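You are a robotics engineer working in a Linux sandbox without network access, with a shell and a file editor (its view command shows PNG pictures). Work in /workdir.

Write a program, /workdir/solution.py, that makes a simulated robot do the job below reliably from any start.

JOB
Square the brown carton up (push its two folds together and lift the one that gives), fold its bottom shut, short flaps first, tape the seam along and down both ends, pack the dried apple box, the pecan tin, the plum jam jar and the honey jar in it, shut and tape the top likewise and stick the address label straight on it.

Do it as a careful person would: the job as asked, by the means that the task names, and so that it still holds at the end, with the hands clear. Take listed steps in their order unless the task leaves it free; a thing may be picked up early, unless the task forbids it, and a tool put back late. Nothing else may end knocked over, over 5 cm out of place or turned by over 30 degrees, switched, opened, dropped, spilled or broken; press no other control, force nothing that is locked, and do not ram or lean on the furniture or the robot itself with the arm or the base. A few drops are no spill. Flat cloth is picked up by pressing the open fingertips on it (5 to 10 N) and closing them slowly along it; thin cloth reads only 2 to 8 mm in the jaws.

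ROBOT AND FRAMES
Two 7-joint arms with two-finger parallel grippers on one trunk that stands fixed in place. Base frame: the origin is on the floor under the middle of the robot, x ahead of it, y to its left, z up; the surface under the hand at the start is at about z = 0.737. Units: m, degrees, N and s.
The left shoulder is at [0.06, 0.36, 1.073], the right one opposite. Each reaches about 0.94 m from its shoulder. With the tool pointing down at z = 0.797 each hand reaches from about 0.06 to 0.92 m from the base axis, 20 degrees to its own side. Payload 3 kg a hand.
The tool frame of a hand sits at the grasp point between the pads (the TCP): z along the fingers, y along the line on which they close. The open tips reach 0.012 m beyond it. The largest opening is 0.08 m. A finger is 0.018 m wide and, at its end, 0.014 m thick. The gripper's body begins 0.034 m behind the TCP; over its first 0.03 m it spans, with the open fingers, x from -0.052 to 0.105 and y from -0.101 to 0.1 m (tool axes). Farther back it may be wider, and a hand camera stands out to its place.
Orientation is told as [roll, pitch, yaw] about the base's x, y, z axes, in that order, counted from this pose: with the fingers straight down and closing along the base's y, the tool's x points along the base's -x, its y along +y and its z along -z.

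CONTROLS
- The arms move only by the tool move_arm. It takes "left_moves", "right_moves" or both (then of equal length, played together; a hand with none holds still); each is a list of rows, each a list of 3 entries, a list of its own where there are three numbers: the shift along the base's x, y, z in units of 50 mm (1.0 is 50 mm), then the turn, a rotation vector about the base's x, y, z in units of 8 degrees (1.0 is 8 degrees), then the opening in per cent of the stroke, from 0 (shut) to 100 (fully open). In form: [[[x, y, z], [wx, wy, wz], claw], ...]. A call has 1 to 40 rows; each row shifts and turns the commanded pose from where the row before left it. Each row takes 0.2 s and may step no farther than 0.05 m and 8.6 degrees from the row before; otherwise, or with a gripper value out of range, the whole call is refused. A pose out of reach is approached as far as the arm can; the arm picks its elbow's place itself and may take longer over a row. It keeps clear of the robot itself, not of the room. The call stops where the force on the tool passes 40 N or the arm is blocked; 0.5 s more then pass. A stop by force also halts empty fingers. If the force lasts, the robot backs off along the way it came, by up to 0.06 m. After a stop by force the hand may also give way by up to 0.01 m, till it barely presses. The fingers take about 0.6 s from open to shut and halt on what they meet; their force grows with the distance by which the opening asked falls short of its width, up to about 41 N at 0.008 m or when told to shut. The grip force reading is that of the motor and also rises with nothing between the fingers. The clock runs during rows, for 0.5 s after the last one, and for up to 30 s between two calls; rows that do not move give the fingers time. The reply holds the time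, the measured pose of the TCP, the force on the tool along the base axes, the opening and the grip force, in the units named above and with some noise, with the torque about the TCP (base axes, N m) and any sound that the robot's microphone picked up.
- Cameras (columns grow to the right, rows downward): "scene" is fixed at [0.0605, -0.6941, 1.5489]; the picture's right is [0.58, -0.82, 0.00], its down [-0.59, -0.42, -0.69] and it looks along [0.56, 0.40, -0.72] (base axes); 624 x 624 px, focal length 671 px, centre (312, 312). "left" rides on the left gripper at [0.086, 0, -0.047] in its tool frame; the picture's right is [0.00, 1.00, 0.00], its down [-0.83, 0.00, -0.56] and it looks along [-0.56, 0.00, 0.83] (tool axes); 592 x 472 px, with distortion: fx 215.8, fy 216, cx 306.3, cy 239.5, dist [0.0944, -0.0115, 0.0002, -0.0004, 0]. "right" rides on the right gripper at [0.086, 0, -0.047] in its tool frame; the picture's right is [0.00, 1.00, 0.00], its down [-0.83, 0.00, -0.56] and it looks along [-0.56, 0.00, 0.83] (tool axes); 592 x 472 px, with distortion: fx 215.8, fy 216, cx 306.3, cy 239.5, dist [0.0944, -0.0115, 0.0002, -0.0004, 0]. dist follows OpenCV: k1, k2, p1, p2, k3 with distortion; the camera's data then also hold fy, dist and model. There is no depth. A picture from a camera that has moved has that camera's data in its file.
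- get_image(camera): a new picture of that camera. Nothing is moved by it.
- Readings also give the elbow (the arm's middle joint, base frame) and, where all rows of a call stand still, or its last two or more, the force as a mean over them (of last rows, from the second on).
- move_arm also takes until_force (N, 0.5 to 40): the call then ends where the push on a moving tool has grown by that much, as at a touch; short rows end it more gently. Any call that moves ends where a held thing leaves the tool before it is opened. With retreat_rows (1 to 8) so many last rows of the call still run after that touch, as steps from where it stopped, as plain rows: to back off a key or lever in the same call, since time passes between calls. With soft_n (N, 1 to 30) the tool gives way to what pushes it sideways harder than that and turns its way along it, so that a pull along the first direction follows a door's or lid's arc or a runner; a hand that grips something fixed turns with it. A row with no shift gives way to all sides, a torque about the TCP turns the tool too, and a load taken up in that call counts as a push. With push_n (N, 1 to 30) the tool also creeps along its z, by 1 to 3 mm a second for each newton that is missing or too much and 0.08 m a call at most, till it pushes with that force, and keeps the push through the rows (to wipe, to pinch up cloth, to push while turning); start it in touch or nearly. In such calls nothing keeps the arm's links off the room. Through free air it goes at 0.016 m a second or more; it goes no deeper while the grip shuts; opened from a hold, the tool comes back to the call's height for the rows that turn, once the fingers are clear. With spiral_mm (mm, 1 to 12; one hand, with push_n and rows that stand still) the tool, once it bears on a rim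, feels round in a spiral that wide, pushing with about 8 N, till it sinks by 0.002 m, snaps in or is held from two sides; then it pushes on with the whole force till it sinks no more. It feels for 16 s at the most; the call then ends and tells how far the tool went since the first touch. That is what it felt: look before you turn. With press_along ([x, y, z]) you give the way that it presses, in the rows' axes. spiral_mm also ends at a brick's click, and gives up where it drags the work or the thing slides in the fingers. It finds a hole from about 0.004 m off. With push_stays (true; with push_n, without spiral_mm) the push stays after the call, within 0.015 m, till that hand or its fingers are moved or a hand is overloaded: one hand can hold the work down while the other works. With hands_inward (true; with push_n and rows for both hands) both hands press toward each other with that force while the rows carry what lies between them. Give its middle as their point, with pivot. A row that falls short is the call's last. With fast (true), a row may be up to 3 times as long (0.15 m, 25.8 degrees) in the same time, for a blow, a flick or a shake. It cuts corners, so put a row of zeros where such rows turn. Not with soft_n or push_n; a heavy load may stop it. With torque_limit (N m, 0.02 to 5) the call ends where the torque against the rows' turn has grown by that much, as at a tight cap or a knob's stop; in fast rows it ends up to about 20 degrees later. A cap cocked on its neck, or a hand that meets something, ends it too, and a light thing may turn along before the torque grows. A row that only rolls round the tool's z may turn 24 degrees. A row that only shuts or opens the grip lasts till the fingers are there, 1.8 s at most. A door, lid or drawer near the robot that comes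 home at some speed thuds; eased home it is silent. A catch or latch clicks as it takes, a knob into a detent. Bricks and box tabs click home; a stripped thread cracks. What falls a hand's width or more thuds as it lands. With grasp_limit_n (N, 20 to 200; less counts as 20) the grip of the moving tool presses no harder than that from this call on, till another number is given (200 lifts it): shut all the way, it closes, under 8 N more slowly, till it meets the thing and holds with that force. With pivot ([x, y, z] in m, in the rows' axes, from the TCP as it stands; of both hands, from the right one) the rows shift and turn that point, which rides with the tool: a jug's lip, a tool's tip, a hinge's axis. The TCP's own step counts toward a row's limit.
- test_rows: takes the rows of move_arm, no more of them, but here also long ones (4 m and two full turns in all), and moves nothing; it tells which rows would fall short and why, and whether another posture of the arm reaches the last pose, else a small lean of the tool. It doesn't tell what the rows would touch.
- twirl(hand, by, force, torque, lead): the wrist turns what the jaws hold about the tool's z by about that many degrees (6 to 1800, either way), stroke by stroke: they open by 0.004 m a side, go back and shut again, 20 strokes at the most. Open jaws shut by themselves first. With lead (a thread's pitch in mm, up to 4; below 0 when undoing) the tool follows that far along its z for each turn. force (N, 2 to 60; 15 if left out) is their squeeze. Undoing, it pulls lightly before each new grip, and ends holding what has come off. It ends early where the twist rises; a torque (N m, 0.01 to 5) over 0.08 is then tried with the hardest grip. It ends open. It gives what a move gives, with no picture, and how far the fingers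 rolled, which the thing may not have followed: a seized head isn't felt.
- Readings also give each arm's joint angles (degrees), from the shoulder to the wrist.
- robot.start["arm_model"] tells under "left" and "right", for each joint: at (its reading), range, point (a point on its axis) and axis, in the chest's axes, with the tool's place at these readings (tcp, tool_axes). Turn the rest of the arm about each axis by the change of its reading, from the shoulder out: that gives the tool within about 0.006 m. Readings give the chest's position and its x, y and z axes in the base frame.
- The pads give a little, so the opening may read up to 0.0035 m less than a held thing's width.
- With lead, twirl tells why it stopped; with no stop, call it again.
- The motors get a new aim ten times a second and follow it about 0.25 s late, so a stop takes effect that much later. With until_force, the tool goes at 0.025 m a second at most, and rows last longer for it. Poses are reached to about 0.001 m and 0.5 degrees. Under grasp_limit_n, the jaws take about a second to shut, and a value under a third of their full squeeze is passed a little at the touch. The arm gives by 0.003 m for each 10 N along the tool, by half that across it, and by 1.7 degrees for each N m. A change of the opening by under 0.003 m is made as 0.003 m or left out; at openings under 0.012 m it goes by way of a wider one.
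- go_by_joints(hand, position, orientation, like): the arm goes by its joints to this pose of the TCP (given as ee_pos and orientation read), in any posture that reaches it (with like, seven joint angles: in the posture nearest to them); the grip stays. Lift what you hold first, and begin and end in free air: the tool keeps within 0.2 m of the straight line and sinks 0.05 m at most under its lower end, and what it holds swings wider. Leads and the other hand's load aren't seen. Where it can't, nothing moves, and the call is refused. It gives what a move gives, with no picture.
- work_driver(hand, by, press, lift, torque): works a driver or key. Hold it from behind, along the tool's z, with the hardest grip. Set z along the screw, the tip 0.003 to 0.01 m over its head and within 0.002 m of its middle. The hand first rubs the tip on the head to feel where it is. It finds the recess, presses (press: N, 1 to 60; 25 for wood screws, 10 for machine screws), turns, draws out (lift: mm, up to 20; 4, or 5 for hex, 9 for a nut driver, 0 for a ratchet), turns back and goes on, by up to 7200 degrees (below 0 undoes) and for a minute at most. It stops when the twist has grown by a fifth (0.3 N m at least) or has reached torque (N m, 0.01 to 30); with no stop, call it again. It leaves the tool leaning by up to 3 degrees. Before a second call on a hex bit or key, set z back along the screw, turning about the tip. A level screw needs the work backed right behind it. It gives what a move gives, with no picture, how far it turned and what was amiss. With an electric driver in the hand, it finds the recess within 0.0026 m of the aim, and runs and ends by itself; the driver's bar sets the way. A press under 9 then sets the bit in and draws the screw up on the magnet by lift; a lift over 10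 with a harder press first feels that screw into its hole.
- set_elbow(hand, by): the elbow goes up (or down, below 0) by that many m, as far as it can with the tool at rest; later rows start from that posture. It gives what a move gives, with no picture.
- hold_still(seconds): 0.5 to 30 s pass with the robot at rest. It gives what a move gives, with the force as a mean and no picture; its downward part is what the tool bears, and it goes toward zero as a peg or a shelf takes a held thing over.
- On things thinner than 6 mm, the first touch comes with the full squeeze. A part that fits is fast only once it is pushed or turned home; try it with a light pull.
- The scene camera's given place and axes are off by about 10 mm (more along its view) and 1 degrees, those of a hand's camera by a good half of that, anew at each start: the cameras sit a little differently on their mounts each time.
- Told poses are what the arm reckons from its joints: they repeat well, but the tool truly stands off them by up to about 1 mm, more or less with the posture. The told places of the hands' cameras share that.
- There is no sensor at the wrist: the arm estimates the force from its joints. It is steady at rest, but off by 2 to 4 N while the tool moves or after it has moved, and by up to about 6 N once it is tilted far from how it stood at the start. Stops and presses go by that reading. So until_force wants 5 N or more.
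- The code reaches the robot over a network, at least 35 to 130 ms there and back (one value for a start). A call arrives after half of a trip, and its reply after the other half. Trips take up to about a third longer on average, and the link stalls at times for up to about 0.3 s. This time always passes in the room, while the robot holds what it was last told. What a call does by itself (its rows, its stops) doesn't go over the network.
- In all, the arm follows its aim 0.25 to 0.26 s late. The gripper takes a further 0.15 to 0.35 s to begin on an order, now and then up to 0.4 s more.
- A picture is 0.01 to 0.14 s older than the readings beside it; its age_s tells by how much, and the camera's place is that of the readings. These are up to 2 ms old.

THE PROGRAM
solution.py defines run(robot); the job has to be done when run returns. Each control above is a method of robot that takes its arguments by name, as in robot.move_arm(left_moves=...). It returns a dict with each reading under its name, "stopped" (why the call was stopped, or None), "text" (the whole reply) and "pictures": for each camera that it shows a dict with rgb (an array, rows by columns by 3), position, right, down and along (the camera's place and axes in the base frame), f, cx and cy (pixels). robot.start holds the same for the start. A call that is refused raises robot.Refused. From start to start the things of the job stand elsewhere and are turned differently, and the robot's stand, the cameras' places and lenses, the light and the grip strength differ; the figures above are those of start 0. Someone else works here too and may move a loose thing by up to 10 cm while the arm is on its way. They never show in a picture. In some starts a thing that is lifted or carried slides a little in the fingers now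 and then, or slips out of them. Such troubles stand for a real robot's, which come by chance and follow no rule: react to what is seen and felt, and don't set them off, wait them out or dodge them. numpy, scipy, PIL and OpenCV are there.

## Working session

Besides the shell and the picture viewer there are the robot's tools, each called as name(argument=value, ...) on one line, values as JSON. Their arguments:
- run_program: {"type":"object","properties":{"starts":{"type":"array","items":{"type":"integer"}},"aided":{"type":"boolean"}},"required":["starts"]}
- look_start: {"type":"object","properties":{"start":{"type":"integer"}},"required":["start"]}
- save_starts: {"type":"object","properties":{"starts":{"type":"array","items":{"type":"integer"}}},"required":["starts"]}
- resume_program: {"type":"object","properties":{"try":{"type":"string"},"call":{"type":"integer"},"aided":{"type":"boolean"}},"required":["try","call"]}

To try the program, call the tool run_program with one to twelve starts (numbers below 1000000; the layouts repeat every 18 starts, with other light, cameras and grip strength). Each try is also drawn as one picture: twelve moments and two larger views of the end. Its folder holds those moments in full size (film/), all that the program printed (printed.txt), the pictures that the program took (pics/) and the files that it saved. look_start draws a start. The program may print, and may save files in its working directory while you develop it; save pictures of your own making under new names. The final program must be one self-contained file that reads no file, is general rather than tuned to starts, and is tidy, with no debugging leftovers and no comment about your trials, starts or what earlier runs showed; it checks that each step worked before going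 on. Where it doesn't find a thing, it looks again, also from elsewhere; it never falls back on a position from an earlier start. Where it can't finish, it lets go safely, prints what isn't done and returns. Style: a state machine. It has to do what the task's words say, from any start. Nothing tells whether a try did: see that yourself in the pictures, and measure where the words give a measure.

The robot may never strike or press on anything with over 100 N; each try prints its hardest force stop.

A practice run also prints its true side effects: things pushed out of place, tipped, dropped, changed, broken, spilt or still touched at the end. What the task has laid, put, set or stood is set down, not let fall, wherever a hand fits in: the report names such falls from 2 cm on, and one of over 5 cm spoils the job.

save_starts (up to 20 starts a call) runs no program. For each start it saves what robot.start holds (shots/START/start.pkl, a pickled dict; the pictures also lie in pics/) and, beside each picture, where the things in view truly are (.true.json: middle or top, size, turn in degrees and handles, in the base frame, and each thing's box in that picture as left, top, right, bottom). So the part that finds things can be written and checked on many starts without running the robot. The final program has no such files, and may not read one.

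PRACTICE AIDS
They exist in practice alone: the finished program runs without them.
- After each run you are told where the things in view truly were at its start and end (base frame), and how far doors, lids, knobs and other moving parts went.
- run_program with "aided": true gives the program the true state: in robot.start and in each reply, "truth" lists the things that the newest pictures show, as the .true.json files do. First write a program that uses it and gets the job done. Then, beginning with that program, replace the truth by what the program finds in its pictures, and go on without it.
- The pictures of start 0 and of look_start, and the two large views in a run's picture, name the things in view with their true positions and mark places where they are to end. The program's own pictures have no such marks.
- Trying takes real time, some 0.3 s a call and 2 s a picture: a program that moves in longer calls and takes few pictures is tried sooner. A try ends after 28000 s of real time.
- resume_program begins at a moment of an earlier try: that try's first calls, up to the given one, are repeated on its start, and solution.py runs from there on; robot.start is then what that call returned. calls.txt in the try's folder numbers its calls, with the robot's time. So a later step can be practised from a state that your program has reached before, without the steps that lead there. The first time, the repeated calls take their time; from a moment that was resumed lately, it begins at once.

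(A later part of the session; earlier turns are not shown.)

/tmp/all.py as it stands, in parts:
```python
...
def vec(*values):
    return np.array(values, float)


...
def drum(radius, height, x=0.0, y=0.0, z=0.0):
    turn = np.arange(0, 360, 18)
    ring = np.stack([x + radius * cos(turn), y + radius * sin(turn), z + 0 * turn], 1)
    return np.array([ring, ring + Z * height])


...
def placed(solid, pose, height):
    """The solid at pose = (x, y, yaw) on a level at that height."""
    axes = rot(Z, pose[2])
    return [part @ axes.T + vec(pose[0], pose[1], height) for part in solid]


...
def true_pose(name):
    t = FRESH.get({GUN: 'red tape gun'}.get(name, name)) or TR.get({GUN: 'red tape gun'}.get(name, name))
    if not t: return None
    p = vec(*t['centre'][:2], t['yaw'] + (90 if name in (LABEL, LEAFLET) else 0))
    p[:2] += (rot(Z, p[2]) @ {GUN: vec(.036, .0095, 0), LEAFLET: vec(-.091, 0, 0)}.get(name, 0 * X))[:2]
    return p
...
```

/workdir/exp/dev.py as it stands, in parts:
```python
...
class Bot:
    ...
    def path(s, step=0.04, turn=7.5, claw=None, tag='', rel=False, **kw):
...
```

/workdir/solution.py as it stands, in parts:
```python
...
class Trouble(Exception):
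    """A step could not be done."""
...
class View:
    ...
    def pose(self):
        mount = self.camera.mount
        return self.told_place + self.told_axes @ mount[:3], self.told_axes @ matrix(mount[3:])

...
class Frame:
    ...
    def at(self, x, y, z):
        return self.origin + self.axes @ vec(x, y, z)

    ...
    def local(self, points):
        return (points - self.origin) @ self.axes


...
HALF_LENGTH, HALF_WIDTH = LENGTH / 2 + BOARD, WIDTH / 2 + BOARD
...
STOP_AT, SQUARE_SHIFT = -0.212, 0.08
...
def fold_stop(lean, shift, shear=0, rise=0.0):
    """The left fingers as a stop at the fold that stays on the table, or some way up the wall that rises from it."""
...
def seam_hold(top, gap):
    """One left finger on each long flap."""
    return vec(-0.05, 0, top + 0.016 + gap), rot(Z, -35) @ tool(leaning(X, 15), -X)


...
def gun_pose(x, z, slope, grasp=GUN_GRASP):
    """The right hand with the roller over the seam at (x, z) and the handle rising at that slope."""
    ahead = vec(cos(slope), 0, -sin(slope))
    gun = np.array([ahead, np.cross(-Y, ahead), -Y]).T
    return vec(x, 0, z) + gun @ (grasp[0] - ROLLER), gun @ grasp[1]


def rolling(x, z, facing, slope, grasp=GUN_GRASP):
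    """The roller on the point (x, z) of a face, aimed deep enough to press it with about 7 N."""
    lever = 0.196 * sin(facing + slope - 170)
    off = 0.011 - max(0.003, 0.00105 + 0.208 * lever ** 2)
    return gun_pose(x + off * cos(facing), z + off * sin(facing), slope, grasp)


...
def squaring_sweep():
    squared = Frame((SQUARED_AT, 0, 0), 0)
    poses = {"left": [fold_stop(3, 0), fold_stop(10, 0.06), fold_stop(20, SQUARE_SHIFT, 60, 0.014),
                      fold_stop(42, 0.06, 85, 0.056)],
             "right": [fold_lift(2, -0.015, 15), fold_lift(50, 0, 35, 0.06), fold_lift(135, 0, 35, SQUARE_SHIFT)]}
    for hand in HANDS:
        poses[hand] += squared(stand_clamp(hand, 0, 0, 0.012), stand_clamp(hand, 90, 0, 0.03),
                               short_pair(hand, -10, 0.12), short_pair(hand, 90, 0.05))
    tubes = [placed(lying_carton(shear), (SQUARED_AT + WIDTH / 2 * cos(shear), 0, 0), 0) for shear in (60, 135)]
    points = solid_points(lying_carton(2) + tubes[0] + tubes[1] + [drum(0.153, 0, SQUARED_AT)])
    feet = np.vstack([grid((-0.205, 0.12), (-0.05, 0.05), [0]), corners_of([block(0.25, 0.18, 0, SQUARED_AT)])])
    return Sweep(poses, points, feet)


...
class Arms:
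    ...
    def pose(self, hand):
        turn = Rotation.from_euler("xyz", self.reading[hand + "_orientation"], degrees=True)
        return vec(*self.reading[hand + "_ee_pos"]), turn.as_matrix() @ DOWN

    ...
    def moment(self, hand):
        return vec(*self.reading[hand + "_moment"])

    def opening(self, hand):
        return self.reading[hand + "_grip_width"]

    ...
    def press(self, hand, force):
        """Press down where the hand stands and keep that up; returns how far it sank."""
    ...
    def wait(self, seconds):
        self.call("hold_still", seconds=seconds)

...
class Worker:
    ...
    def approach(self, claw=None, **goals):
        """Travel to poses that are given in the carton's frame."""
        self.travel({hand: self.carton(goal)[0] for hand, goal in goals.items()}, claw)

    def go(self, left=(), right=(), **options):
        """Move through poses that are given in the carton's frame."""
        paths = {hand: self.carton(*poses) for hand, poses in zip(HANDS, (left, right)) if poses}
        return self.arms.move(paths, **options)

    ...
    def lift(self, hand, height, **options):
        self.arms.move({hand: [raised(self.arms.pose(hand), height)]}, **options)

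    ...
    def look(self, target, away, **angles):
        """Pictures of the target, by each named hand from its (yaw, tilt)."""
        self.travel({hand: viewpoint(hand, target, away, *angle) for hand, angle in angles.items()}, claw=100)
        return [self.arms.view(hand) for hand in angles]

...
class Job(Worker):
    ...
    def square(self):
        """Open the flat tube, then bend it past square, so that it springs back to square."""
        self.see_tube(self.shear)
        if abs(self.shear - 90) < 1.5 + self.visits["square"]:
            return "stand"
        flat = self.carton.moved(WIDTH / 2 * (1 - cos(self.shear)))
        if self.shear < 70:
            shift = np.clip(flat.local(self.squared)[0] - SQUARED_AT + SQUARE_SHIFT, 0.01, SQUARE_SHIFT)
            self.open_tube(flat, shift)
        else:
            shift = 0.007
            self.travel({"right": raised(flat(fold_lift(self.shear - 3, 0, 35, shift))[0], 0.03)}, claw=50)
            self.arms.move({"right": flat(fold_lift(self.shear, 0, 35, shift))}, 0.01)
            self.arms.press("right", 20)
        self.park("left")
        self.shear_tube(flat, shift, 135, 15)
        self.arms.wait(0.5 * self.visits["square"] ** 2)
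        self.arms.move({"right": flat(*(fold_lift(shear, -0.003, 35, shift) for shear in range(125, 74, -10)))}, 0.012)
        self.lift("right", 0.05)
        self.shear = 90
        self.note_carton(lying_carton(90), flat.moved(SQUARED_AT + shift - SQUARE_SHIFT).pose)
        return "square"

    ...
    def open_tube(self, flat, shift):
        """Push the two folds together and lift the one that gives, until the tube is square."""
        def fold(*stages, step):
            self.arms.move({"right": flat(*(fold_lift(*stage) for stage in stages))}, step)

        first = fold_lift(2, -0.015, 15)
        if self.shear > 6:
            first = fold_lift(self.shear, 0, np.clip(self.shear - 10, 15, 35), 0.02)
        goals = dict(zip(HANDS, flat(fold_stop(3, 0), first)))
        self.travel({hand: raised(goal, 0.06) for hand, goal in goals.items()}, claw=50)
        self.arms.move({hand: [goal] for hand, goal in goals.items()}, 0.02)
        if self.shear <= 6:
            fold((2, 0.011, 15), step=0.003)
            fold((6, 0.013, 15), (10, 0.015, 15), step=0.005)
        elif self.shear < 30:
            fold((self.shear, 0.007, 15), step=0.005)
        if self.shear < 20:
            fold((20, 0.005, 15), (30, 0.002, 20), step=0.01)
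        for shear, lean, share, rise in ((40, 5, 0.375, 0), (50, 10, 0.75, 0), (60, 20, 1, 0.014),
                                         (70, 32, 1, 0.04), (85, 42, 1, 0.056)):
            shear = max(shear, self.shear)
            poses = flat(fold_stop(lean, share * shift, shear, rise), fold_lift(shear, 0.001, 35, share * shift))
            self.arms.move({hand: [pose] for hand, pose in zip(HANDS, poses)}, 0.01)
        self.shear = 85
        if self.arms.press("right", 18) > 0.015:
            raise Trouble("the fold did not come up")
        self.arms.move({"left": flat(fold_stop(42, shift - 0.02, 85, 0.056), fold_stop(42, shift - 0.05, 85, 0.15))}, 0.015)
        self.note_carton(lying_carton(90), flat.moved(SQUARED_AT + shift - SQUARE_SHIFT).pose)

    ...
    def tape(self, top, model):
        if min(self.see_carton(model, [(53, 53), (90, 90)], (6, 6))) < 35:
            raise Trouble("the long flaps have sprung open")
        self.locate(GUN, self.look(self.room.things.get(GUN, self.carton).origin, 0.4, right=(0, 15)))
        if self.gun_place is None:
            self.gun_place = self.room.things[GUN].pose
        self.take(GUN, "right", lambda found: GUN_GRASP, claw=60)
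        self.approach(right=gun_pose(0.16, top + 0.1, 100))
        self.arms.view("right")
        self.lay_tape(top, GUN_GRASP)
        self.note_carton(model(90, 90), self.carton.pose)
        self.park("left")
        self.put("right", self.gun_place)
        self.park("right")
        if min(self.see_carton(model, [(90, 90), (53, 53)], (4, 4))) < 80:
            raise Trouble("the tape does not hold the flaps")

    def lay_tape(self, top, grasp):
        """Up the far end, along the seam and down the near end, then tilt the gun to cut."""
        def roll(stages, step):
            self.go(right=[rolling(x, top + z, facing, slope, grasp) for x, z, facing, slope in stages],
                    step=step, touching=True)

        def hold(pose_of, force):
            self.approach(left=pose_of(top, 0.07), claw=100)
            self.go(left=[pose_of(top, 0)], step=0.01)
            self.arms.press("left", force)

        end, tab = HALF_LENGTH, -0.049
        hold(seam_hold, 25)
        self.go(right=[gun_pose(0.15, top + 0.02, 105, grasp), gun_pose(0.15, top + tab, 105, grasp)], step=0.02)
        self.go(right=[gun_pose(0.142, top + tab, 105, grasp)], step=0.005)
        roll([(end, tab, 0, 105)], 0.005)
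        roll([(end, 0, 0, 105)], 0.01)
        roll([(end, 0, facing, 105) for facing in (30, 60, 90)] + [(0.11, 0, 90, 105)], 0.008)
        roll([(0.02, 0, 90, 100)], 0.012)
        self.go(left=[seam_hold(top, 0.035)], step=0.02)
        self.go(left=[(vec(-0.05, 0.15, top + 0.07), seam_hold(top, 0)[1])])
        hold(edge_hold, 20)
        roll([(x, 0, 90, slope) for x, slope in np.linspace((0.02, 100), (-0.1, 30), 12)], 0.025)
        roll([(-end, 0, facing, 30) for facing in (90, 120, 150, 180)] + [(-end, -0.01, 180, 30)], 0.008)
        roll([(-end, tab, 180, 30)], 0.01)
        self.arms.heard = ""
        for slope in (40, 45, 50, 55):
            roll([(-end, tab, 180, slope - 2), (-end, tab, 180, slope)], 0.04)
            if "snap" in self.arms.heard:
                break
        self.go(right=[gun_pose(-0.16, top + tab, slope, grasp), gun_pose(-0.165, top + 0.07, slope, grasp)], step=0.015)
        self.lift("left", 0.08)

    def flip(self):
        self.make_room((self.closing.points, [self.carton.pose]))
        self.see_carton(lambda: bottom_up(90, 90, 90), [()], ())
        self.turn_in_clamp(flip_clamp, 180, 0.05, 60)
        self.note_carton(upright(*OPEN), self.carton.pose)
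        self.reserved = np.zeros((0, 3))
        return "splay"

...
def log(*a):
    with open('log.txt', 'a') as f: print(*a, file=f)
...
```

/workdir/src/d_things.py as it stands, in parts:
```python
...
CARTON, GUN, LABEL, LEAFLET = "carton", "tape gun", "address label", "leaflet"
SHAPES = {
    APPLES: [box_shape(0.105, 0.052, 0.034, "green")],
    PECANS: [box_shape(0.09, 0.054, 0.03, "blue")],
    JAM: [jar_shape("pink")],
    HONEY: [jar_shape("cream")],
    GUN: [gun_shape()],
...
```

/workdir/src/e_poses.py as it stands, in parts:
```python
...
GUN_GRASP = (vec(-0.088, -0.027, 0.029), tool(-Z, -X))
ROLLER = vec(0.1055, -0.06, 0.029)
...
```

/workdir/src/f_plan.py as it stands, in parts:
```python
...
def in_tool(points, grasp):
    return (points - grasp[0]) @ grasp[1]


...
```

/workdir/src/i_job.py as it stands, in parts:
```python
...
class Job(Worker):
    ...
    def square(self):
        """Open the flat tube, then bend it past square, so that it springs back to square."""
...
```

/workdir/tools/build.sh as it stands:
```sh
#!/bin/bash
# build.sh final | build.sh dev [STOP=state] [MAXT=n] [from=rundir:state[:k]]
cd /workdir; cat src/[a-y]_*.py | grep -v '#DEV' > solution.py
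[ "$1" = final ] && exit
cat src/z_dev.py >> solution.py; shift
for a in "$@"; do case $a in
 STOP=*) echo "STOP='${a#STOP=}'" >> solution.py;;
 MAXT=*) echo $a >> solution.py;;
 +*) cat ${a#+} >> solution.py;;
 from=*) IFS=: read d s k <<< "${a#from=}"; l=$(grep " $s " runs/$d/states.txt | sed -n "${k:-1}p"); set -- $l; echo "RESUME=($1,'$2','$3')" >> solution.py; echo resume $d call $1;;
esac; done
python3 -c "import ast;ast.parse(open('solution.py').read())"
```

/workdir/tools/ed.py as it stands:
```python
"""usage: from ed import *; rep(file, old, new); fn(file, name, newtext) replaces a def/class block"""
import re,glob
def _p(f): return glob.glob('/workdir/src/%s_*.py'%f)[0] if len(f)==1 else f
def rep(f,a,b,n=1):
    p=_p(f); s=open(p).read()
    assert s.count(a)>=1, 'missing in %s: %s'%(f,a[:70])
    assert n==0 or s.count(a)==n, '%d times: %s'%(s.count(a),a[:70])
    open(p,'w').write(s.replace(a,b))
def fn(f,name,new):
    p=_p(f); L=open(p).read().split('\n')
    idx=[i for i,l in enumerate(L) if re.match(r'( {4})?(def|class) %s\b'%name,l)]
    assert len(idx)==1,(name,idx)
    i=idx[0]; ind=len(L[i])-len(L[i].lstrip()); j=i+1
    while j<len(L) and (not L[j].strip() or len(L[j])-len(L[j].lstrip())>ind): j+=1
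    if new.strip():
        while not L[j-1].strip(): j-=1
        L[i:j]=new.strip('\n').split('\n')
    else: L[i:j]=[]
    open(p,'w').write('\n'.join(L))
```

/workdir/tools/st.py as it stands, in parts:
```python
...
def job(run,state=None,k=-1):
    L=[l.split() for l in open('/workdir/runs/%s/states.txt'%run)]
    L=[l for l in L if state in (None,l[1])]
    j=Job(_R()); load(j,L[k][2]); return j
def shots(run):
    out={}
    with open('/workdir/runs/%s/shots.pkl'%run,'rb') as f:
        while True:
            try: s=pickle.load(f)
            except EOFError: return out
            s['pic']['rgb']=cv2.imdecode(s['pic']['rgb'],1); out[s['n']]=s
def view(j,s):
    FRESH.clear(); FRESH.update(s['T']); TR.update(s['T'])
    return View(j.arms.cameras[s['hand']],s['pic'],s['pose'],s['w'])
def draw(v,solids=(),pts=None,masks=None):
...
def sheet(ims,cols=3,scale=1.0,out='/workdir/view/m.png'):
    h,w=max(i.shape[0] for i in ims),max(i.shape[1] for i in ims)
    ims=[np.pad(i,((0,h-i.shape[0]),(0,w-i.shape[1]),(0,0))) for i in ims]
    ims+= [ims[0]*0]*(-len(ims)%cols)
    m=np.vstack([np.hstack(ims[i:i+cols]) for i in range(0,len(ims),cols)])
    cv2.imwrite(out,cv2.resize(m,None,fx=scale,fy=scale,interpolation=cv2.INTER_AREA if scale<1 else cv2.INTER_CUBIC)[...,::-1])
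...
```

View /workdir/runs/050_start3/film.png

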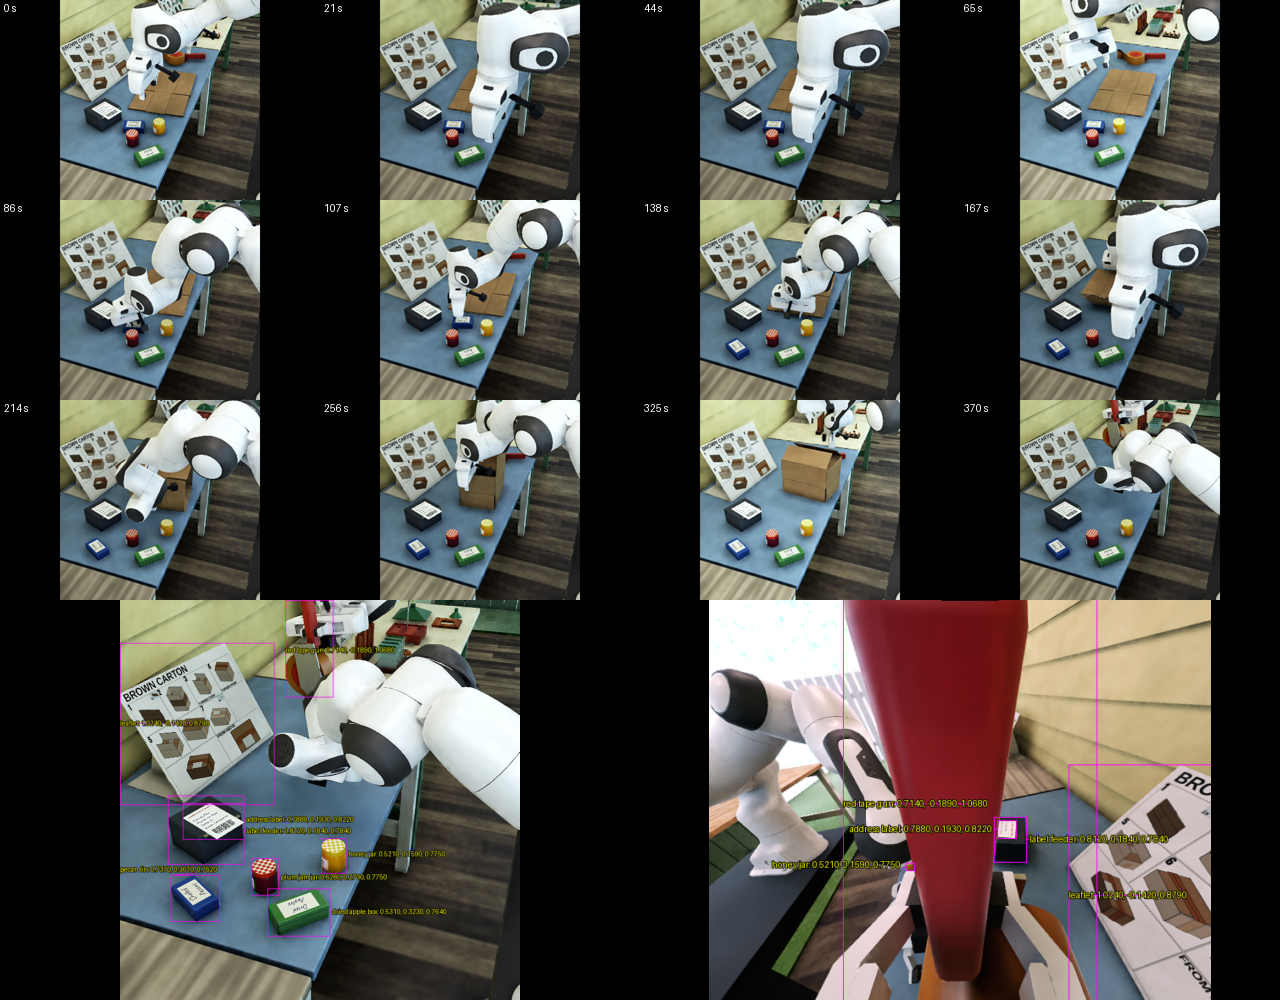

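```bash
cd /workdir && sed -n '1,60p' exp/e26.py | cut -c1-220; grep -v pic runs/041_start0/log.txt | cut -c1-150 | sed -n '1,45p'; cat exp/e14.py | cut -c1-200 | tail -22; grep -v pic runs/027_start0/log.txt | cut -c1-130 | head -24
```

```text
def run(robot):
    import time; t0=time.time(); b=Bot(robot); z0=0.737; b.moments=True
    def home(h,p,like=[0,-4,0,128,0,55,0]):
        b.take(robot.go_by_joints(hand=h,position=list(p),orientation=[0,0,0],like=like))
    def where():
        b.pic(); t=b.T['brown carton']; u=V(cosd(t['yaw']),sind(t['yaw']),0); u=u*np.sign(u[0]); f=np.cross(Z,u); C=V(*t['centre'])+f*0.087; C[2]=z0+0.105; return C,u,f
    def inhand():
        t=b.fresh.get('red tape gun')
        if t: log('  gun in hand',(1000*b.R('right').T@(V(*t['centre'])-b.pos('right'))).round(1),t['yaw'],t['tilt'])
    home('right',(0.5,-0.4,1.08)); home('left',(0.5,0.1,1.08)); b.pic(); b.pic('right')
    t=b.T['red tape gun']; c=V(*t['centre']); gx=V(cosd(t['yaw']),sind(t['yaw']),0); gy=np.cross(Z,gx)
    Rg=tool(-Z,-gx); pg=c-0.052*gx-0.0175*gy
    b.path(right=[(pg+Z*0.2,Rg),(pg+Z*0.02,Rg),(pg,Rg)],claw=60)
    b.grip(0,'right',grasp_limit_n=200); b.pic('right'); inhand(); b.move('right',pg+Z*0.03,step=0.01); b.move('right',pg+Z*0.25,step=0.02); inhand()
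    C,u,f=where(); inhand()
    r=V(-0.1935,-0.033,0)
    def gun(x,z,e):
        R=tool(f,-u*cosd(e)+Z*sind(e)); return (C+u*x+Z*z-R@r,R)
    b.path(right=gun(0.16,0.1,100),step=0.03,turn=6); inhand(); b.pic('right')
    RL=rot(Z,-35)@rot(f,-15)@tool(-Z,-u)
    b.path(left=[(C-u*0.05+Z*0.1,RL)],claw=100); b.move('left',C-u*0.05+Z*0.016,RL,step=0.01)
    b.path(left=[(None,None)]*8,push_n=25,push_stays=True,press_along=[0,0,-1]); b.pic('left'); log(b.joints('left'))
    b.verbose=True
    b.path(right=gun(0.155,-0.055,105),step=0.02); inhand()
    b.path(right=gun(0.142,-0.055,105),step=0.005,tag='free'); b.pic('left')
    def roller(): q=b.pos('right')+b.R('right')@r-C; log('  roller',(1000*V(q@u,q@f,q[2])).round(1),'real',round(time.time()-t0),'t',b.last['t'])
    def on(x,z,a,e,F=7):
        n=V(cosd(a),sind(a)); lever=0.196*sind(a-(180-e-9.7)); d=0.012-max(0.003,F*(0.15+29.7*lever**2)/1000)-0.001
        return gun(x+n[0]*d,z+n[1]*d,e)
    k=dict(rel=True)
    b.aim['right']=(b.pos('right'),b.R('right'))
    b.path(right=on(.124,-.055,0,105),step=0.005,tag='wall',**k); roller()
    b.path(right=on(.124,0,0,105),step=0.01,tag='up',**k); roller()
    b.path(right=[on(.124,0,a,105) for a in (30,60,90)]+[on(.11,0,90,105)],step=0.008,**k); roller()
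    b.path(right=on(0.02,0,90,100),step=0.012,**k); roller(); inhand(); b.pic('left')
    RL=tool(-f*sind(55)-Z*cosd(55),Z)
    b.move('left',b.pos('left')+Z*0.03); b.move('left',b.pos('left')+Z*0.03+f*0.15)
    b.move('left',C+f*0.07+Z*0.05,RL);  log(b.joints('left')); b.move('left',C+f*0.07+Z*0.014,RL,step=0.01)
    b.path(left=[(None,None)]*8,push_n=20,push_stays=True,press_along=[0,0,-1])
    b.path(right=[on(x,0,90,e) for x,e in zip(np.linspace(0.02,-0.10,12),np.linspace(100,30,12))],step=0.025,**k); roller(); inhand()
    b.path(right=[on(-.124,0,a,30) for a in (90,120,150,180)]+[on(-.124,-.01,180,30)],step=0.008,**k); roller()
    b.path(right=on(-.124,-.06,180,30),step=0.01,**k); roller(); log(b.joints('right'))
    for e in (40,45,50,55):
        b.path(right=[on(-.124,-0.06,180,e-2),on(-.124,-0.06,180,e)],tag=str(e),**k); roller()
        if 'snap' in b.last['text']: break
    b.path(right=[gun(-0.165,-0.055,e),gun(-0.18,0.07,e)],step=0.015); inhand()
    b.move('left',b.pos('left')+Z*0.15); b.verbose=False; b.moments=False
    b.path(right=[(pg+Z*0.28,Rg),(pg+Z*0.02,Rg)]); inhand(); b.pic('right'); b.move('right',pg,Rg,step=0.005); b.grip(60,'right'); b.move('right',pg+Z*0.25)
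    home('right',(0.5,-0.4,1.08)); home('left',(0.5,0.1,1.08))
    b.move('right',C+u*0.16+Z*0.1,tool(-Z,unit(u-f))); b.pic('right')
    b.move('right',C-u*0.17+Z*0.12,DOWN); b.pic('right'); b.move('right',V(0.4,-0.55,1.1)); b.pic()
    log('real',round(time.time()-t0))
#5  R 526,-610,767 o0,0,-16 F-0.5,-0.2,-0.5 w47.9 M-0.10,-0.07,-0.05 e1/0 
#6 grip R 526,-610,766 o0,0,-16 F-2.0,-0.5,1.5 w22.1 M0.12,0.06,-0.08 
  gun in hand [-52.1  17.    0.3] -16.0 0
#8  R 526,-609,796 o-0,1,-16 F0.4,-2.0,-6.5 w22.1 M0.14,0.30,-0.08 e1/1 
#9  R 526,-609,1017 o0,0,-16 F0.0,-1.1,-3.9 w22.1 M0.07,0.28,-0.09 e1/1 
  gun in hand [-51.2  16.4  -0.2] -16.0 0
  gun in hand [-51.2  16.4   0.8] -16.0 0
#11  R 819,-279,1127 o-90,80,-175 F1.5,0.1,-5.2 w22.1 M-0.24,0.04,0.19 e0/1 
  gun in hand [-50.8  17.6  -0.2] -173.0 90
#13  L 546,-303,942 o0,-15,-30 F-0.5,-1.2,1.4 w80.1 M0.28,-0.08,0.26 e1/0 
#14  L 545,-303,863 o-0,-15,-30 F-3.7,-1.4,7.4 w79.8 M0.22,-0.10,0.03 e5/0 
#15  L 545,-304,856 o-0,-15,-30 F-6.0,6.6,25.8 w79.5 M0.32,0.11,0.01 e7/0 
[41.3, 62.8, 23.2, 59.2, -34.3, 49.8, 39.7]
#17  R 829,-277,964 o-90,75,-176 F1.0,0.5,-4.4 w22.1 M-0.39,-0.12,0.32 e2/1  btf=90 ftf=90 lbf=89 ltf=90 rtf=90 rw=89 carton:[0.602, -0.385, 0.79] y-1
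  gun in hand [-51.7  17.3   0.9] -175.0 90
#18 free R 818,-280,966 o-90,75,-174 F3.9,-0.3,-6.9 w22.1 M-0.06,0.16,0.43 e1/0  btf=90 ftf=90 lbf=89 ltf=90 rtf=90 rw=89 carton:[0.602, -0.385, 0.79]
#20 wall R 805,-280,967 o-90,77,-175 F7.1,2.4,-5.7 w22.1 M-0.04,-0.91,0.46 e2/2 heard: rip btf=90 ftf=90 lbf=89 ltf=90 rtf=90 rw=89 carton:[0.602, -0.
  roller [135.    0.5 -56.2] real 55 t 796.4
#21 up R 804,-279,1022 o-90,76,-175 F4.1,1.7,-6.8 w22.1 M0.16,-0.56,0.32 e2/1 heard: snap, rip, rip btf=90 ftf=90 lbf=89 ltf=90 rtf=90 rw=89 carton:[0
  roller [132.2   0.3   0.3] real 59 t 798.2
#22  R 786,-281,1031 o-91,74,-176 F5.6,-1.2,-0.1 w22.1 M0.03,0.48,0.60 e2/1  btf=90 ftf=90 lbf=89 ltf=90 rtf=90 rw=89 carton:[0.602, -0.385, 0.79] y-1
  roller [108.1   1.3  11.2] real 62 t 799.7
#23  R 680,-290,1037 o-92,79,-177 F4.0,1.5,4.7 w22.1 M-0.35,0.49,0.46 e2/1 heard: rip, rip btf=90 ftf=90 lbf=89 ltf=90 rtf=90 rw=89 carton:[0.602, -0.
  roller [17.9  2.2 11.1] real 68 t 802.1
  gun in hand [-51.7  17.7  -0.1] -175.0 90
#25  L 544,-303,870 o0,-15,-30 F-0.5,-1.1,0.2 w80.1 M0.19,-0.16,0.29 e16/1  btf=90 ftf=90 lbf=89 ltf=90 rtf=90 rw=89 carton:[0.602, -0.385, 0.79] y-17
#26  L 531,-154,899 o-0,-15,-30 F0.5,-0.9,1.7 w80.1 M0.07,-0.17,0.13 e1/1  btf=90 ftf=90 lbf=89 ltf=90 rtf=90 rw=89 carton:[0.602, -0.385, 0.79] y-175
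#27  L 588,-229,892 o0,55,95 F-1.0,-0.7,-1.0 w80.1 M0.07,-0.21,0.23 e1/1  btf=90 ftf=90 lbf=89 ltf=90 rtf=90 rw=89 carton:[0.602, -0.385, 0.79] y-175 
[8.9, 59.0, 49.8, 91.6, 35.0, 7.0, 87.6]
#28  L 588,-228,857 o-0,55,95 F-0.3,-1.2,3.5 w80.1 M0.17,-0.19,0.26 e1/0  btf=90 ftf=90 lbf=89 ltf=90 rtf=90 rw=89 carton:[0.602, -0.385, 0.79] y-175 
#29  L 590,-229,856 o-0,55,95 F-1.0,-1.6,19.3 w80.1 M-0.01,0.01,0.32 e2/0  btf=90 ftf=90 lbf=89 ltf=90 rtf=90 rw=89 carton:[0.602, -0.385, 0.79] y-175
#30  R 344,-319,974 o90,28,6 F5.7,0.0,2.0 w21.8 M-0.21,-0.63,0.61 e2/2 heard: rip, rip, rip btf=90 ftf=90 lbf=89 ltf=90 rtf=90 rw=89 carton:[0.602, -0
  roller [-97.1   2.3  10.7] real 102 t 818.1
  gun in hand [-51.3  17.7   0.3] 5.0 90
#31  R 312,-322,957 o90,31,6 F-0.3,0.7,-5.7 w22.1 M-0.36,0.79,0.43 e2/1 heard: rip, rip btf=90 ftf=90 lbf=89 ltf=90 rtf=90 rw=89 carton:[0.602, -0.385
  roller [-135.3    2.6  -14.2] real 105 t 820.2
#32  R 312,-322,907 o90,31,6 F0.9,2.5,-4.9 w22.1 M-0.29,0.72,0.59 e2/1 heard: rip btf=90 ftf=90 lbf=89 ltf=90 rtf=90 rw=89 carton:[0.602, -0.385, 0.79
  roller [-135.     2.4  -63.7] real 108 t 821.8
[-39.0, 15.2, 5.5, 154.9, 51.2, 95.5, -50.1]
#33 40 R 338,-320,932 o90,42,5 F-1.5,-0.3,-7.3 w22.1 M-0.17,0.88,0.43 e1/2 heard: snap, rip btf=90 ftf=90 lbf=89 ltf=90 rtf=90 rw=89 carton:[0.602, -0
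  roller [-134.     1.6  -62.9] real 110 t 822.9
#34  R 289,-325,1062 o90,39,5 F2.8,1.1,-7.2 w22.1 M-0.11,0.46,0.41 e0/1 heard: snap btf=90 ftf=90 lbf=89 ltf=90 rtf=90 rw=89 carton:[0.602, -0.385, 0.
  gun in hand [-52.1  17.4   0.6] 5.0 90
#35  L 588,-228,995 o-0,55,95 F0.0,-2.1,-0.3 w80.1 M0.23,-0.14,0.04 e11/0  btf=90 ftf=90 lbf=89 ltf=90 rtf=90 rw=89 carton:[0.602, -0.385, 0.79] y-175
#36  R 526,-610,786 o0,0,-16 F0.0,-1.3,-5.8 w22.1 e1/0 
def run(robot):
    b=Bot(robot); b.verbose=True; b.claw['right']=0
    C=V(0.5715,-0.264,0.926); u=V(cosd(.5),sind(.5),0); f=np.cross(Z,u)
    r=V(-0.1935,-0.033,0)
    def gun(x,z,e):
        R=tool(f,-u*cosd(e)+Z*sind(e)); return (C+u*x+Z*z-R@r,R)
    b.pic()
    b.path(right=gun(0.15,-0.05,105),step=0.02)
    for x in (0.138,0.134,0.130,0.126): b.path(right=gun(x,-0.05,105),step=0.005)
    b.pic()
    for z in (-0.04,-0.02,0): b.path(right=gun(0.126,z,105),step=0.005)
    b.pic()
    b.path(right=[gun(0.124+0.006*cosd(a),0.009*sind(a),105) for a in (20,45,70,90)],step=0.005); b.pic('left')
    for x in (0.11,0.09,0.07): b.path(right=gun(x,0.009,105),step=0.005)
    b.pic(); b.pic('left')
#2  R 803,-261,1055 o-90,75,-180 F2.7,0.4,-6.8 w22.1 e1/0  bbf=90 fbf=90 lbf=90 ltf=1 lw=89 rbf=90 rw=89 carton:[0.572, -0.351, 0.
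#3  R 791,-262,1054 o-90,75,-180 F3.9,2.1,-5.0 w22.1 e1/0  bbf=90 fbf=90 lbf=90 ltf=1 lw=89 rbf=90 rw=89 carton:[0.572, -0.351, 0.
#4  R 787,-262,1054 o-90,75,-179 F3.0,-0.8,-4.5 w22.1 e0/0  bbf=90 fbf=90 lbf=90 ltf=1 lw=89 rbf=90 rw=89 carton:[0.572, -0.351, 0
#5  R 784,-262,1055 o-90,76,-180 F6.5,0.1,-5.9 w22.1 e1/1 heard: rip bbf=90 fbf=90 lbf=90 ltf=1 lw=89 rbf=90 rw=89 carton:[0.572, 
#6  R 780,-262,1054 o-90,76,-180 F8.7,0.7,-4.1 w22.4 e1/1  bbf=90 fbf=90 lbf=90 ltf=1 lw=89 rbf=90 rw=89 carton:[0.572, -0.351, 0.
#8  R 779,-262,1064 o-90,75,-180 F7.9,-1.0,-8.4 w22.7 e1/0  bbf=90 fbf=90 lbf=90 ltf=1 lw=89 rbf=90 rw=89 carton:[0.572, -0.351, 0
#9  R 779,-263,1084 o-91,75,180 F9.1,0.1,-8.6 w22.7 e1/0 heard: rip bbf=90 fbf=90 lbf=90 ltf=1 lw=89 rbf=90 rw=89 carton:[0.572, -
#10  R 779,-263,1105 o-89,75,-179 F7.4,1.0,-5.6 w22.7 e1/0 heard: rip bbf=90 fbf=90 lbf=90 ltf=1 lw=89 rbf=90 rw=89 carton:[0.572,
#12  R 777,-261,1114 o-89,74,-179 F6.2,0.7,-3.9 w22.1 e2/1 heard: rip bbf=90 fbf=90 lbf=90 ltf=1 lw=89 rbf=90 rw=89 carton:[0.572,
#14  R 763,-262,1114 o-90,74,-179 F5.2,0.8,4.0 w22.1 e1/1  bbf=90 fbf=90 lbf=90 ltf=1 lw=89 rbf=90 rw=89 carton:[0.572, -0.351, 0.
#15  R 744,-262,1116 o-90,75,-179 F5.0,-0.8,8.1 w22.1 e2/0 heard: rip bbf=90 fbf=90 lbf=90 ltf=1 lw=89 rbf=90 rw=89 carton:[0.572,
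#16  R 724,-263,1115 o-90,75,-180 F7.2,0.8,11.5 w22.1 e2/0 heard: rip bbf=90 fbf=90 lbf=90 ltf=1 lw=89 rbf=90 rw=89 carton:[0.572,
```

```bash
cd /workdir
cat > /tmp/t.py <<'E'
exec(open('/workdir/tools/st.py').read())
r='050_start3'; j=job(r); S=shots(r)
s=S[149]; t=s['T']['red tape gun']; print(t); p,R=s['pose']; print((vec(*t['centre'])-p)@R*1000)
v=view(j,s)
sol=[in_tool(x,GUN_GRASP)@R.T+p for x in SHAPES[GUN][0].solid+[drum(.012,.05,*ROLLER[:2],.004)]]
s2=S[143]; v2=view(j,s2); g=true_pose(GUN)
sheet([draw(v,sol),draw(v2,[]) ,draw(view(j,S[141]))],3,1) if 0 else sheet([draw(v,[sol]),draw(v2,[placed([drum(.012,.05,*ROLLER[:2],.004)],g,j.room.table)])],2,1.3)
E
cd /tmp && python3 /tmp/t.py
```

```text
{'name': 'red tape gun', 'centre': [0.855, -0.205, 1.164], 'size': [0.307, 0.125, 0.058], 'yaw': 175.0, 'tilt': 90, 'foot_top_z': [1.002, 1.326], 'handles': [[0.854, -0.205, 1.259]]}
[-53.6  17.6  -0.3]
```

View /workdir/view/m.png

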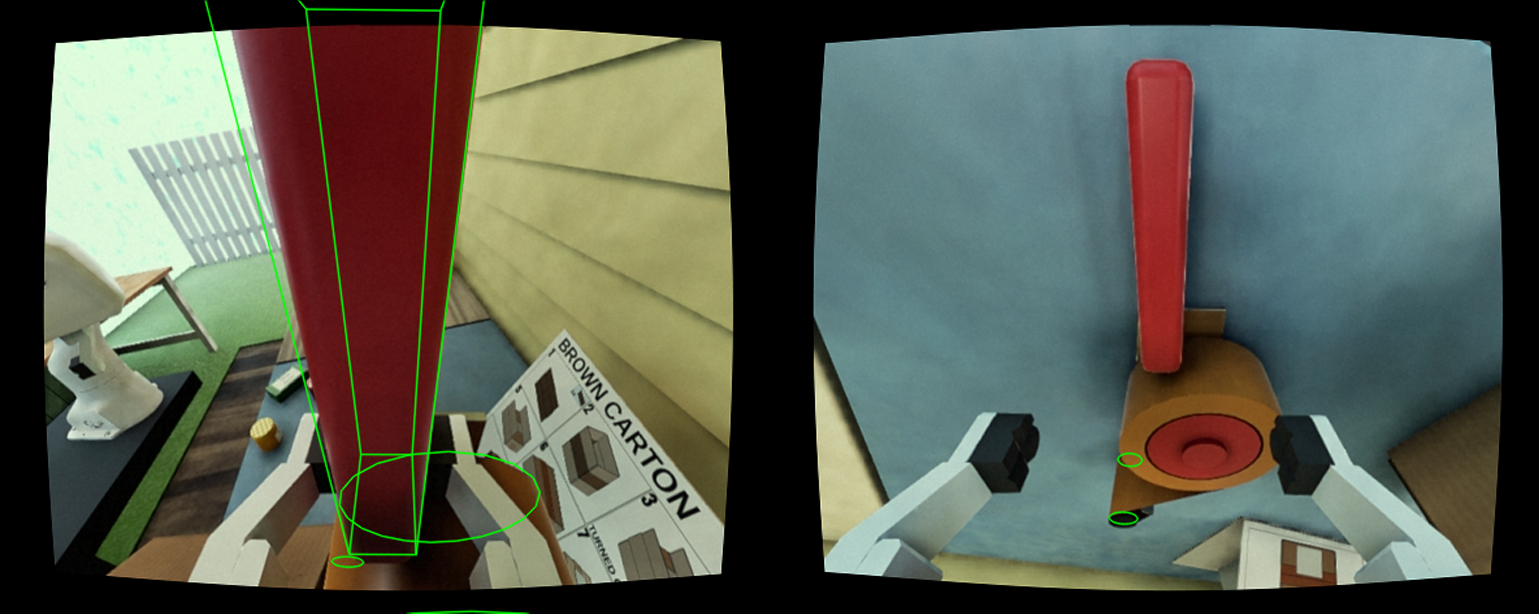

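```bash
cd /workdir && tail -2 runs/050_start3/calls.txt | cut -c1-100; cat > /tmp/e.py <<'E'
import sys; sys.path.insert(0,'/workdir/tools')
from ed import *
rep('i','''((40, 5, 0.375, 0), (50, 10, 0.75, 0), (60, 20, 1, 0.014),
                                         (70, 32, 1, 0.04), (85, 42, 1, 0.056))''','''((40, 5, 0.375, 0), (50, 10, 0.75, 0), (60, 16, 1, 0),
                                         (70, 24, 1, 0.018), (83, 25, 1, 0.02))''')
rep('i','fold_stop(42, shift - 0.02, 85, 0.056), fold_stop(42, shift - 0.05, 85, 0.15))}, 0.015)','fold_stop(25, shift - 0.03, 85, 0.02), fold_stop(25, shift - 0.06, 85, 0.1))}, 0.01)')
rep('i','self.shear = 85\n','self.shear = 83\n')
rep('f','fold_stop(20, SQUARE_SHIFT, 60, 0.014),\n                      fold_stop(42, 0.06, 85, 0.056)]','fold_stop(16, SQUARE_SHIFT), fold_stop(25, 0.05, 85, 0.02)]')
rep('i','self.arms.wait(0.5 * self.visits["square"] ** 2)','self.arms.wait(4 * self.visits["square"])')
rep('i','if self.arms.press("right", 18) > 0.015','if self.arms.press("right", 18) > 0.02')
rep('e','off = 0.011 - max(0.003, 0.00105 + 0.208 * lever ** 2)','off = 0.012 - max(0.003, 0.002 + 0.208 * lever ** 2)')
fn('i','lay_tape','''
    def lay_tape(self, top, grasp):
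        """Up the far end, along the seam and down the near end, then tilt the gun to cut."""
        arms, carton = self.arms, self.carton

        def roll(stages, step):
            self.go(right=[rolling(x + shift, top + z, facing, slope, grasp) for x, z, facing, slope in stages],
                    step=step, touching=True)
            if arms.opening("right") > 0.026:
                raise Trouble("the tape gun has caught on the carton")

        def hold(pose_of, force):
            self.approach(left=pose_of(top, 0.07), claw=100)
            self.go(left=[pose_of(top, 0)], step=0.01)
            arms.press("left", force)

        end, tab = HALF_LENGTH, -0.049
        hold(seam_hold, 25)
        self.go(right=[gun_pose(0.155, top + z, 105, grasp) for z in (0.02, tab)], step=0.02)
        self.go(right=[gun_pose(0.146, top + tab, 105, grasp)], step=0.005)
        free = arms.moment("right")
        for shift in np.arange(0.006, -0.013, -0.002):
            roll([(end, tab, 0, 105)], 0.004)
            if (free - arms.moment("right")) @ carton.axes[:, 1] > 0.7:
                break
        else:
            raise Trouble("the roller did not meet the carton's end")
        roll([(end, 0, 0, 105)], 0.01)
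        roll([(end, 0, 20, 90), (end, 0.001, 50, 78), (end, 0.003, 70, 75), (end - 0.005, 0.005, 90, 75)], 0.012)
        if not self.go(right=[gun_pose(end + shift - 0.005, top, 75, grasp)], step=0.001, until_force=7):
            raise Trouble("the roller did not meet the flaps")
        higher = carton.local(arms.pose("right")[0])[2] - gun_pose(0, top + 0.012, 75, grasp)[0][2]
        log('   shift %.1f higher %.1f' % (shift * 1000, higher * 1000))  #DEV
        grasp, shift = (grasp[0] - X * higher, grasp[1]), shift - 0.002
        roll([(0.11, 0, 90, 75), (0.08, 0, 90, 85), (0.05, 0, 90, 95), (0.02, 0, 90, 100)], 0.008)
        self.go(left=[seam_hold(top, 0.035)], step=0.02)
        self.go(left=[(vec(-0.05, 0.15, top + 0.07), seam_hold(top, 0)[1])])
        hold(edge_hold, 20)
        roll([(x, 0, 90, slope) for x, slope in np.linspace((0.02, 100), (-0.1, 30), 12)], 0.025)
        roll([(-end, 0, facing, 30) for facing in (90, 120, 150, 180)] + [(-end, -0.01, 180, 30)], 0.008)
        roll([(-end, tab, 180, 30)], 0.01)
        arms.heard = ""
        for slope in (40, 45, 50, 55):
            roll([(-end, tab, 180, slope - 2), (-end, tab, 180, slope)], 0.04)
            if "snap" in arms.heard:
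                break
        self.go(right=[gun_pose(-0.16, top + tab, slope, grasp), gun_pose(-0.165, top + 0.07, slope, grasp)], step=0.015)
        self.lift("left", 0.08)
''')
rep('i','''        self.arms.view("right")
''','''        self.arms.view("right")
        for yaw, tilt in ((-90, 70), (-50, 55), (-25, 50)):
            self.look(self.carton.at(0.2, 0, top + 0.16), 0.3, left=(self.carton.yaw + yaw, tilt))
''')
rep('/workdir/tools/build.sh','''cat src/[a-y]_*.py | grep -v '#DEV' > solution.py
[ "$1" = final ] && exit
''','''cat src/[a-y]_*.py | grep -v '#DEV' > solution.py
[ "$1" = final ] && exit
cat src/[a-y]_*.py > solution.py
''')
E
python3 /tmp/e.py && tools/build.sh dev MAXT=0 from=050_start3:tape_bottom
```

```text
164 367.9 s move_arm
165 369.9 s move_arm
resume 050_start3 call 136
```

resume_program(try="050_start3", call=136, aided=true)

```text
start 3: the program ran to its end; ended at 461 s after 73 calls; force stops 1, the hardest at 40 N; side effects: pp carton back top is still touched; pp carton front top is still touched; picture: runs/051_start3/film.png
truly, at the start (base frame, m): brown carton middle [0.637, -0.069, 0.748], turned -83.0 degrees; dried apple box middle [0.531, 0.323, 0.764], turned 49.0 degrees; brown carton inside top [0.593, -0.075, 0.835], turned -83.0 degrees; pecan tin middle [0.662, 0.188, 0.762], turned 19.0 degrees; plum jam jar middle [0.628, 0.27, 0.775], turned 92.0 degrees; honey jar middle [0.555, 0.163, 0.775], turned 120.0 degrees; address label middle [0.788, 0.193, 0.822], turned -109.0 degrees; brown carton back bottom flap middle [0.565, -0.25, 0.758], turned to 0.0 degrees (shut 90.0, open 0.0); brown carton front bottom flap middle [0.544, -0.081, 0.748], turned to 0.0 degrees (shut 90.0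, open 0.0); brown carton left bottom flap middle [0.543, -0.046, 0.755], turned to 0.0 degrees (shut 90.0, open 0.0); brown carton back wall middle [0.658, -0.238, 0.758], turned to 178.0 degrees (shut 90.0, open 0.0); brown carton left wall middle [0.633, -0.035, 0.755], turned to 2.0 degrees (shut 90.0, open 0.0); brown carton back top flap middle [0.752, -0.226, 0.758], turned to 0.0 degrees (shut 90.0, open 0.0); brown carton front top flap middle [0.73, -0.058, 0.748], turned to 0.0 degrees (shut 90.0, open 0.0); brown carton left top flap middle [0.722, -0.023, 0.755], turned to 0.0 degrees (shut 90.0, open 0.0); label feeder middle [0.812, 0.184, 0.784], turned -109.0 degrees
truly, at the end (base frame, m): brown carton middle [0.614, -0.27, 0.815], turned 175.0 degrees; dried apple box middle [0.531, 0.323, 0.764], turned 49.0 degrees; brown carton inside top [0.622, -0.188, 0.762], turned 175.0 degrees; pecan tin middle [0.737, 0.361, 0.762], turned -26.0 degrees; plum jam jar middle [0.628, 0.27, 0.775], turned 92.0 degrees; honey jar middle [0.521, 0.159, 0.775], turned 119.0 degrees; address label middle [0.788, 0.193, 0.822], turned -109.0 degrees; brown carton back top flap middle [0.625, -0.083, 0.891], turned to -8.3 degrees (shut 90.0, open 0.0); brown carton front top flap middle [0.615, -0.262, 0.908], turned to -0.8 degrees (shut 90.0, open 0.0); brown carton back wall middle [0.624, -0.097, 0.799], turned to 92.3 degrees (shut 90.0, open 0.0); brown carton left top flap middle [0.741, -0.187, 0.896], turned to -0.0 degrees (shut 90.0, open 0.0); brown carton right top flap middle [0.499, -0.164, 0.896], turned to 0.0 degrees (shut 90.0, open 0.0); brown carton back bottom flap middle [0.619, -0.145, 0.752], turned to 90.2 degrees (shut 90.0, open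 0.0); brown carton front bottom flap middle [0.618, -0.232, 0.76], turned to 90.2 degrees (shut 90.0, open 0.0); brown carton left wall middle [0.74, -0.195, 0.807], turned to 87.7 degrees (shut 90.0, open 0.0); brown carton right wall middle [0.498, -0.172, 0.807], turned to 87.7 degrees (shut 90.0, open 0.0)
truly, parts that move: brown carton back bottom flap turns from 90 (shut) to 0 (open) degrees: 0 at the start, 0 to 90.3 on the way, 90.2 at the end; brown carton front bottom flap turns from 90 (shut) to 0 (open) degrees: 0 at the start, -0.1 to 90.3 on the way, 90.2 at the end; brown carton left bottom flap turns from 90 (shut) to 0 (open) degrees: 0 at the start, 0 to 147 on the way, 90 at the end; brown carton back wall turns from 90 (shut) to 0 (open) degrees: 178 at the start, 45 to 178 on the way, 92.3 at the end; brown carton left wall turns from 90 (shut) to 0 (open) degrees: 2 at the start, 2 to 135 on the way, 87.7 at the end; brown carton back top flap turns from 90 (shut) to 0 (open) degrees: 0 at the start, -8.3 to 2.3 on the way, -8.3 at the end; brown carton front top flap turns from 90 (shut) to 0 (open) degrees: 0 at the start, -0.8 to 1.1 on the way, -0.8 at the end; brown carton left top flap turns from 90 (shut) to 0 (open) degrees: 0 at the start, 0 to 0 on the way, -0 at the end
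```

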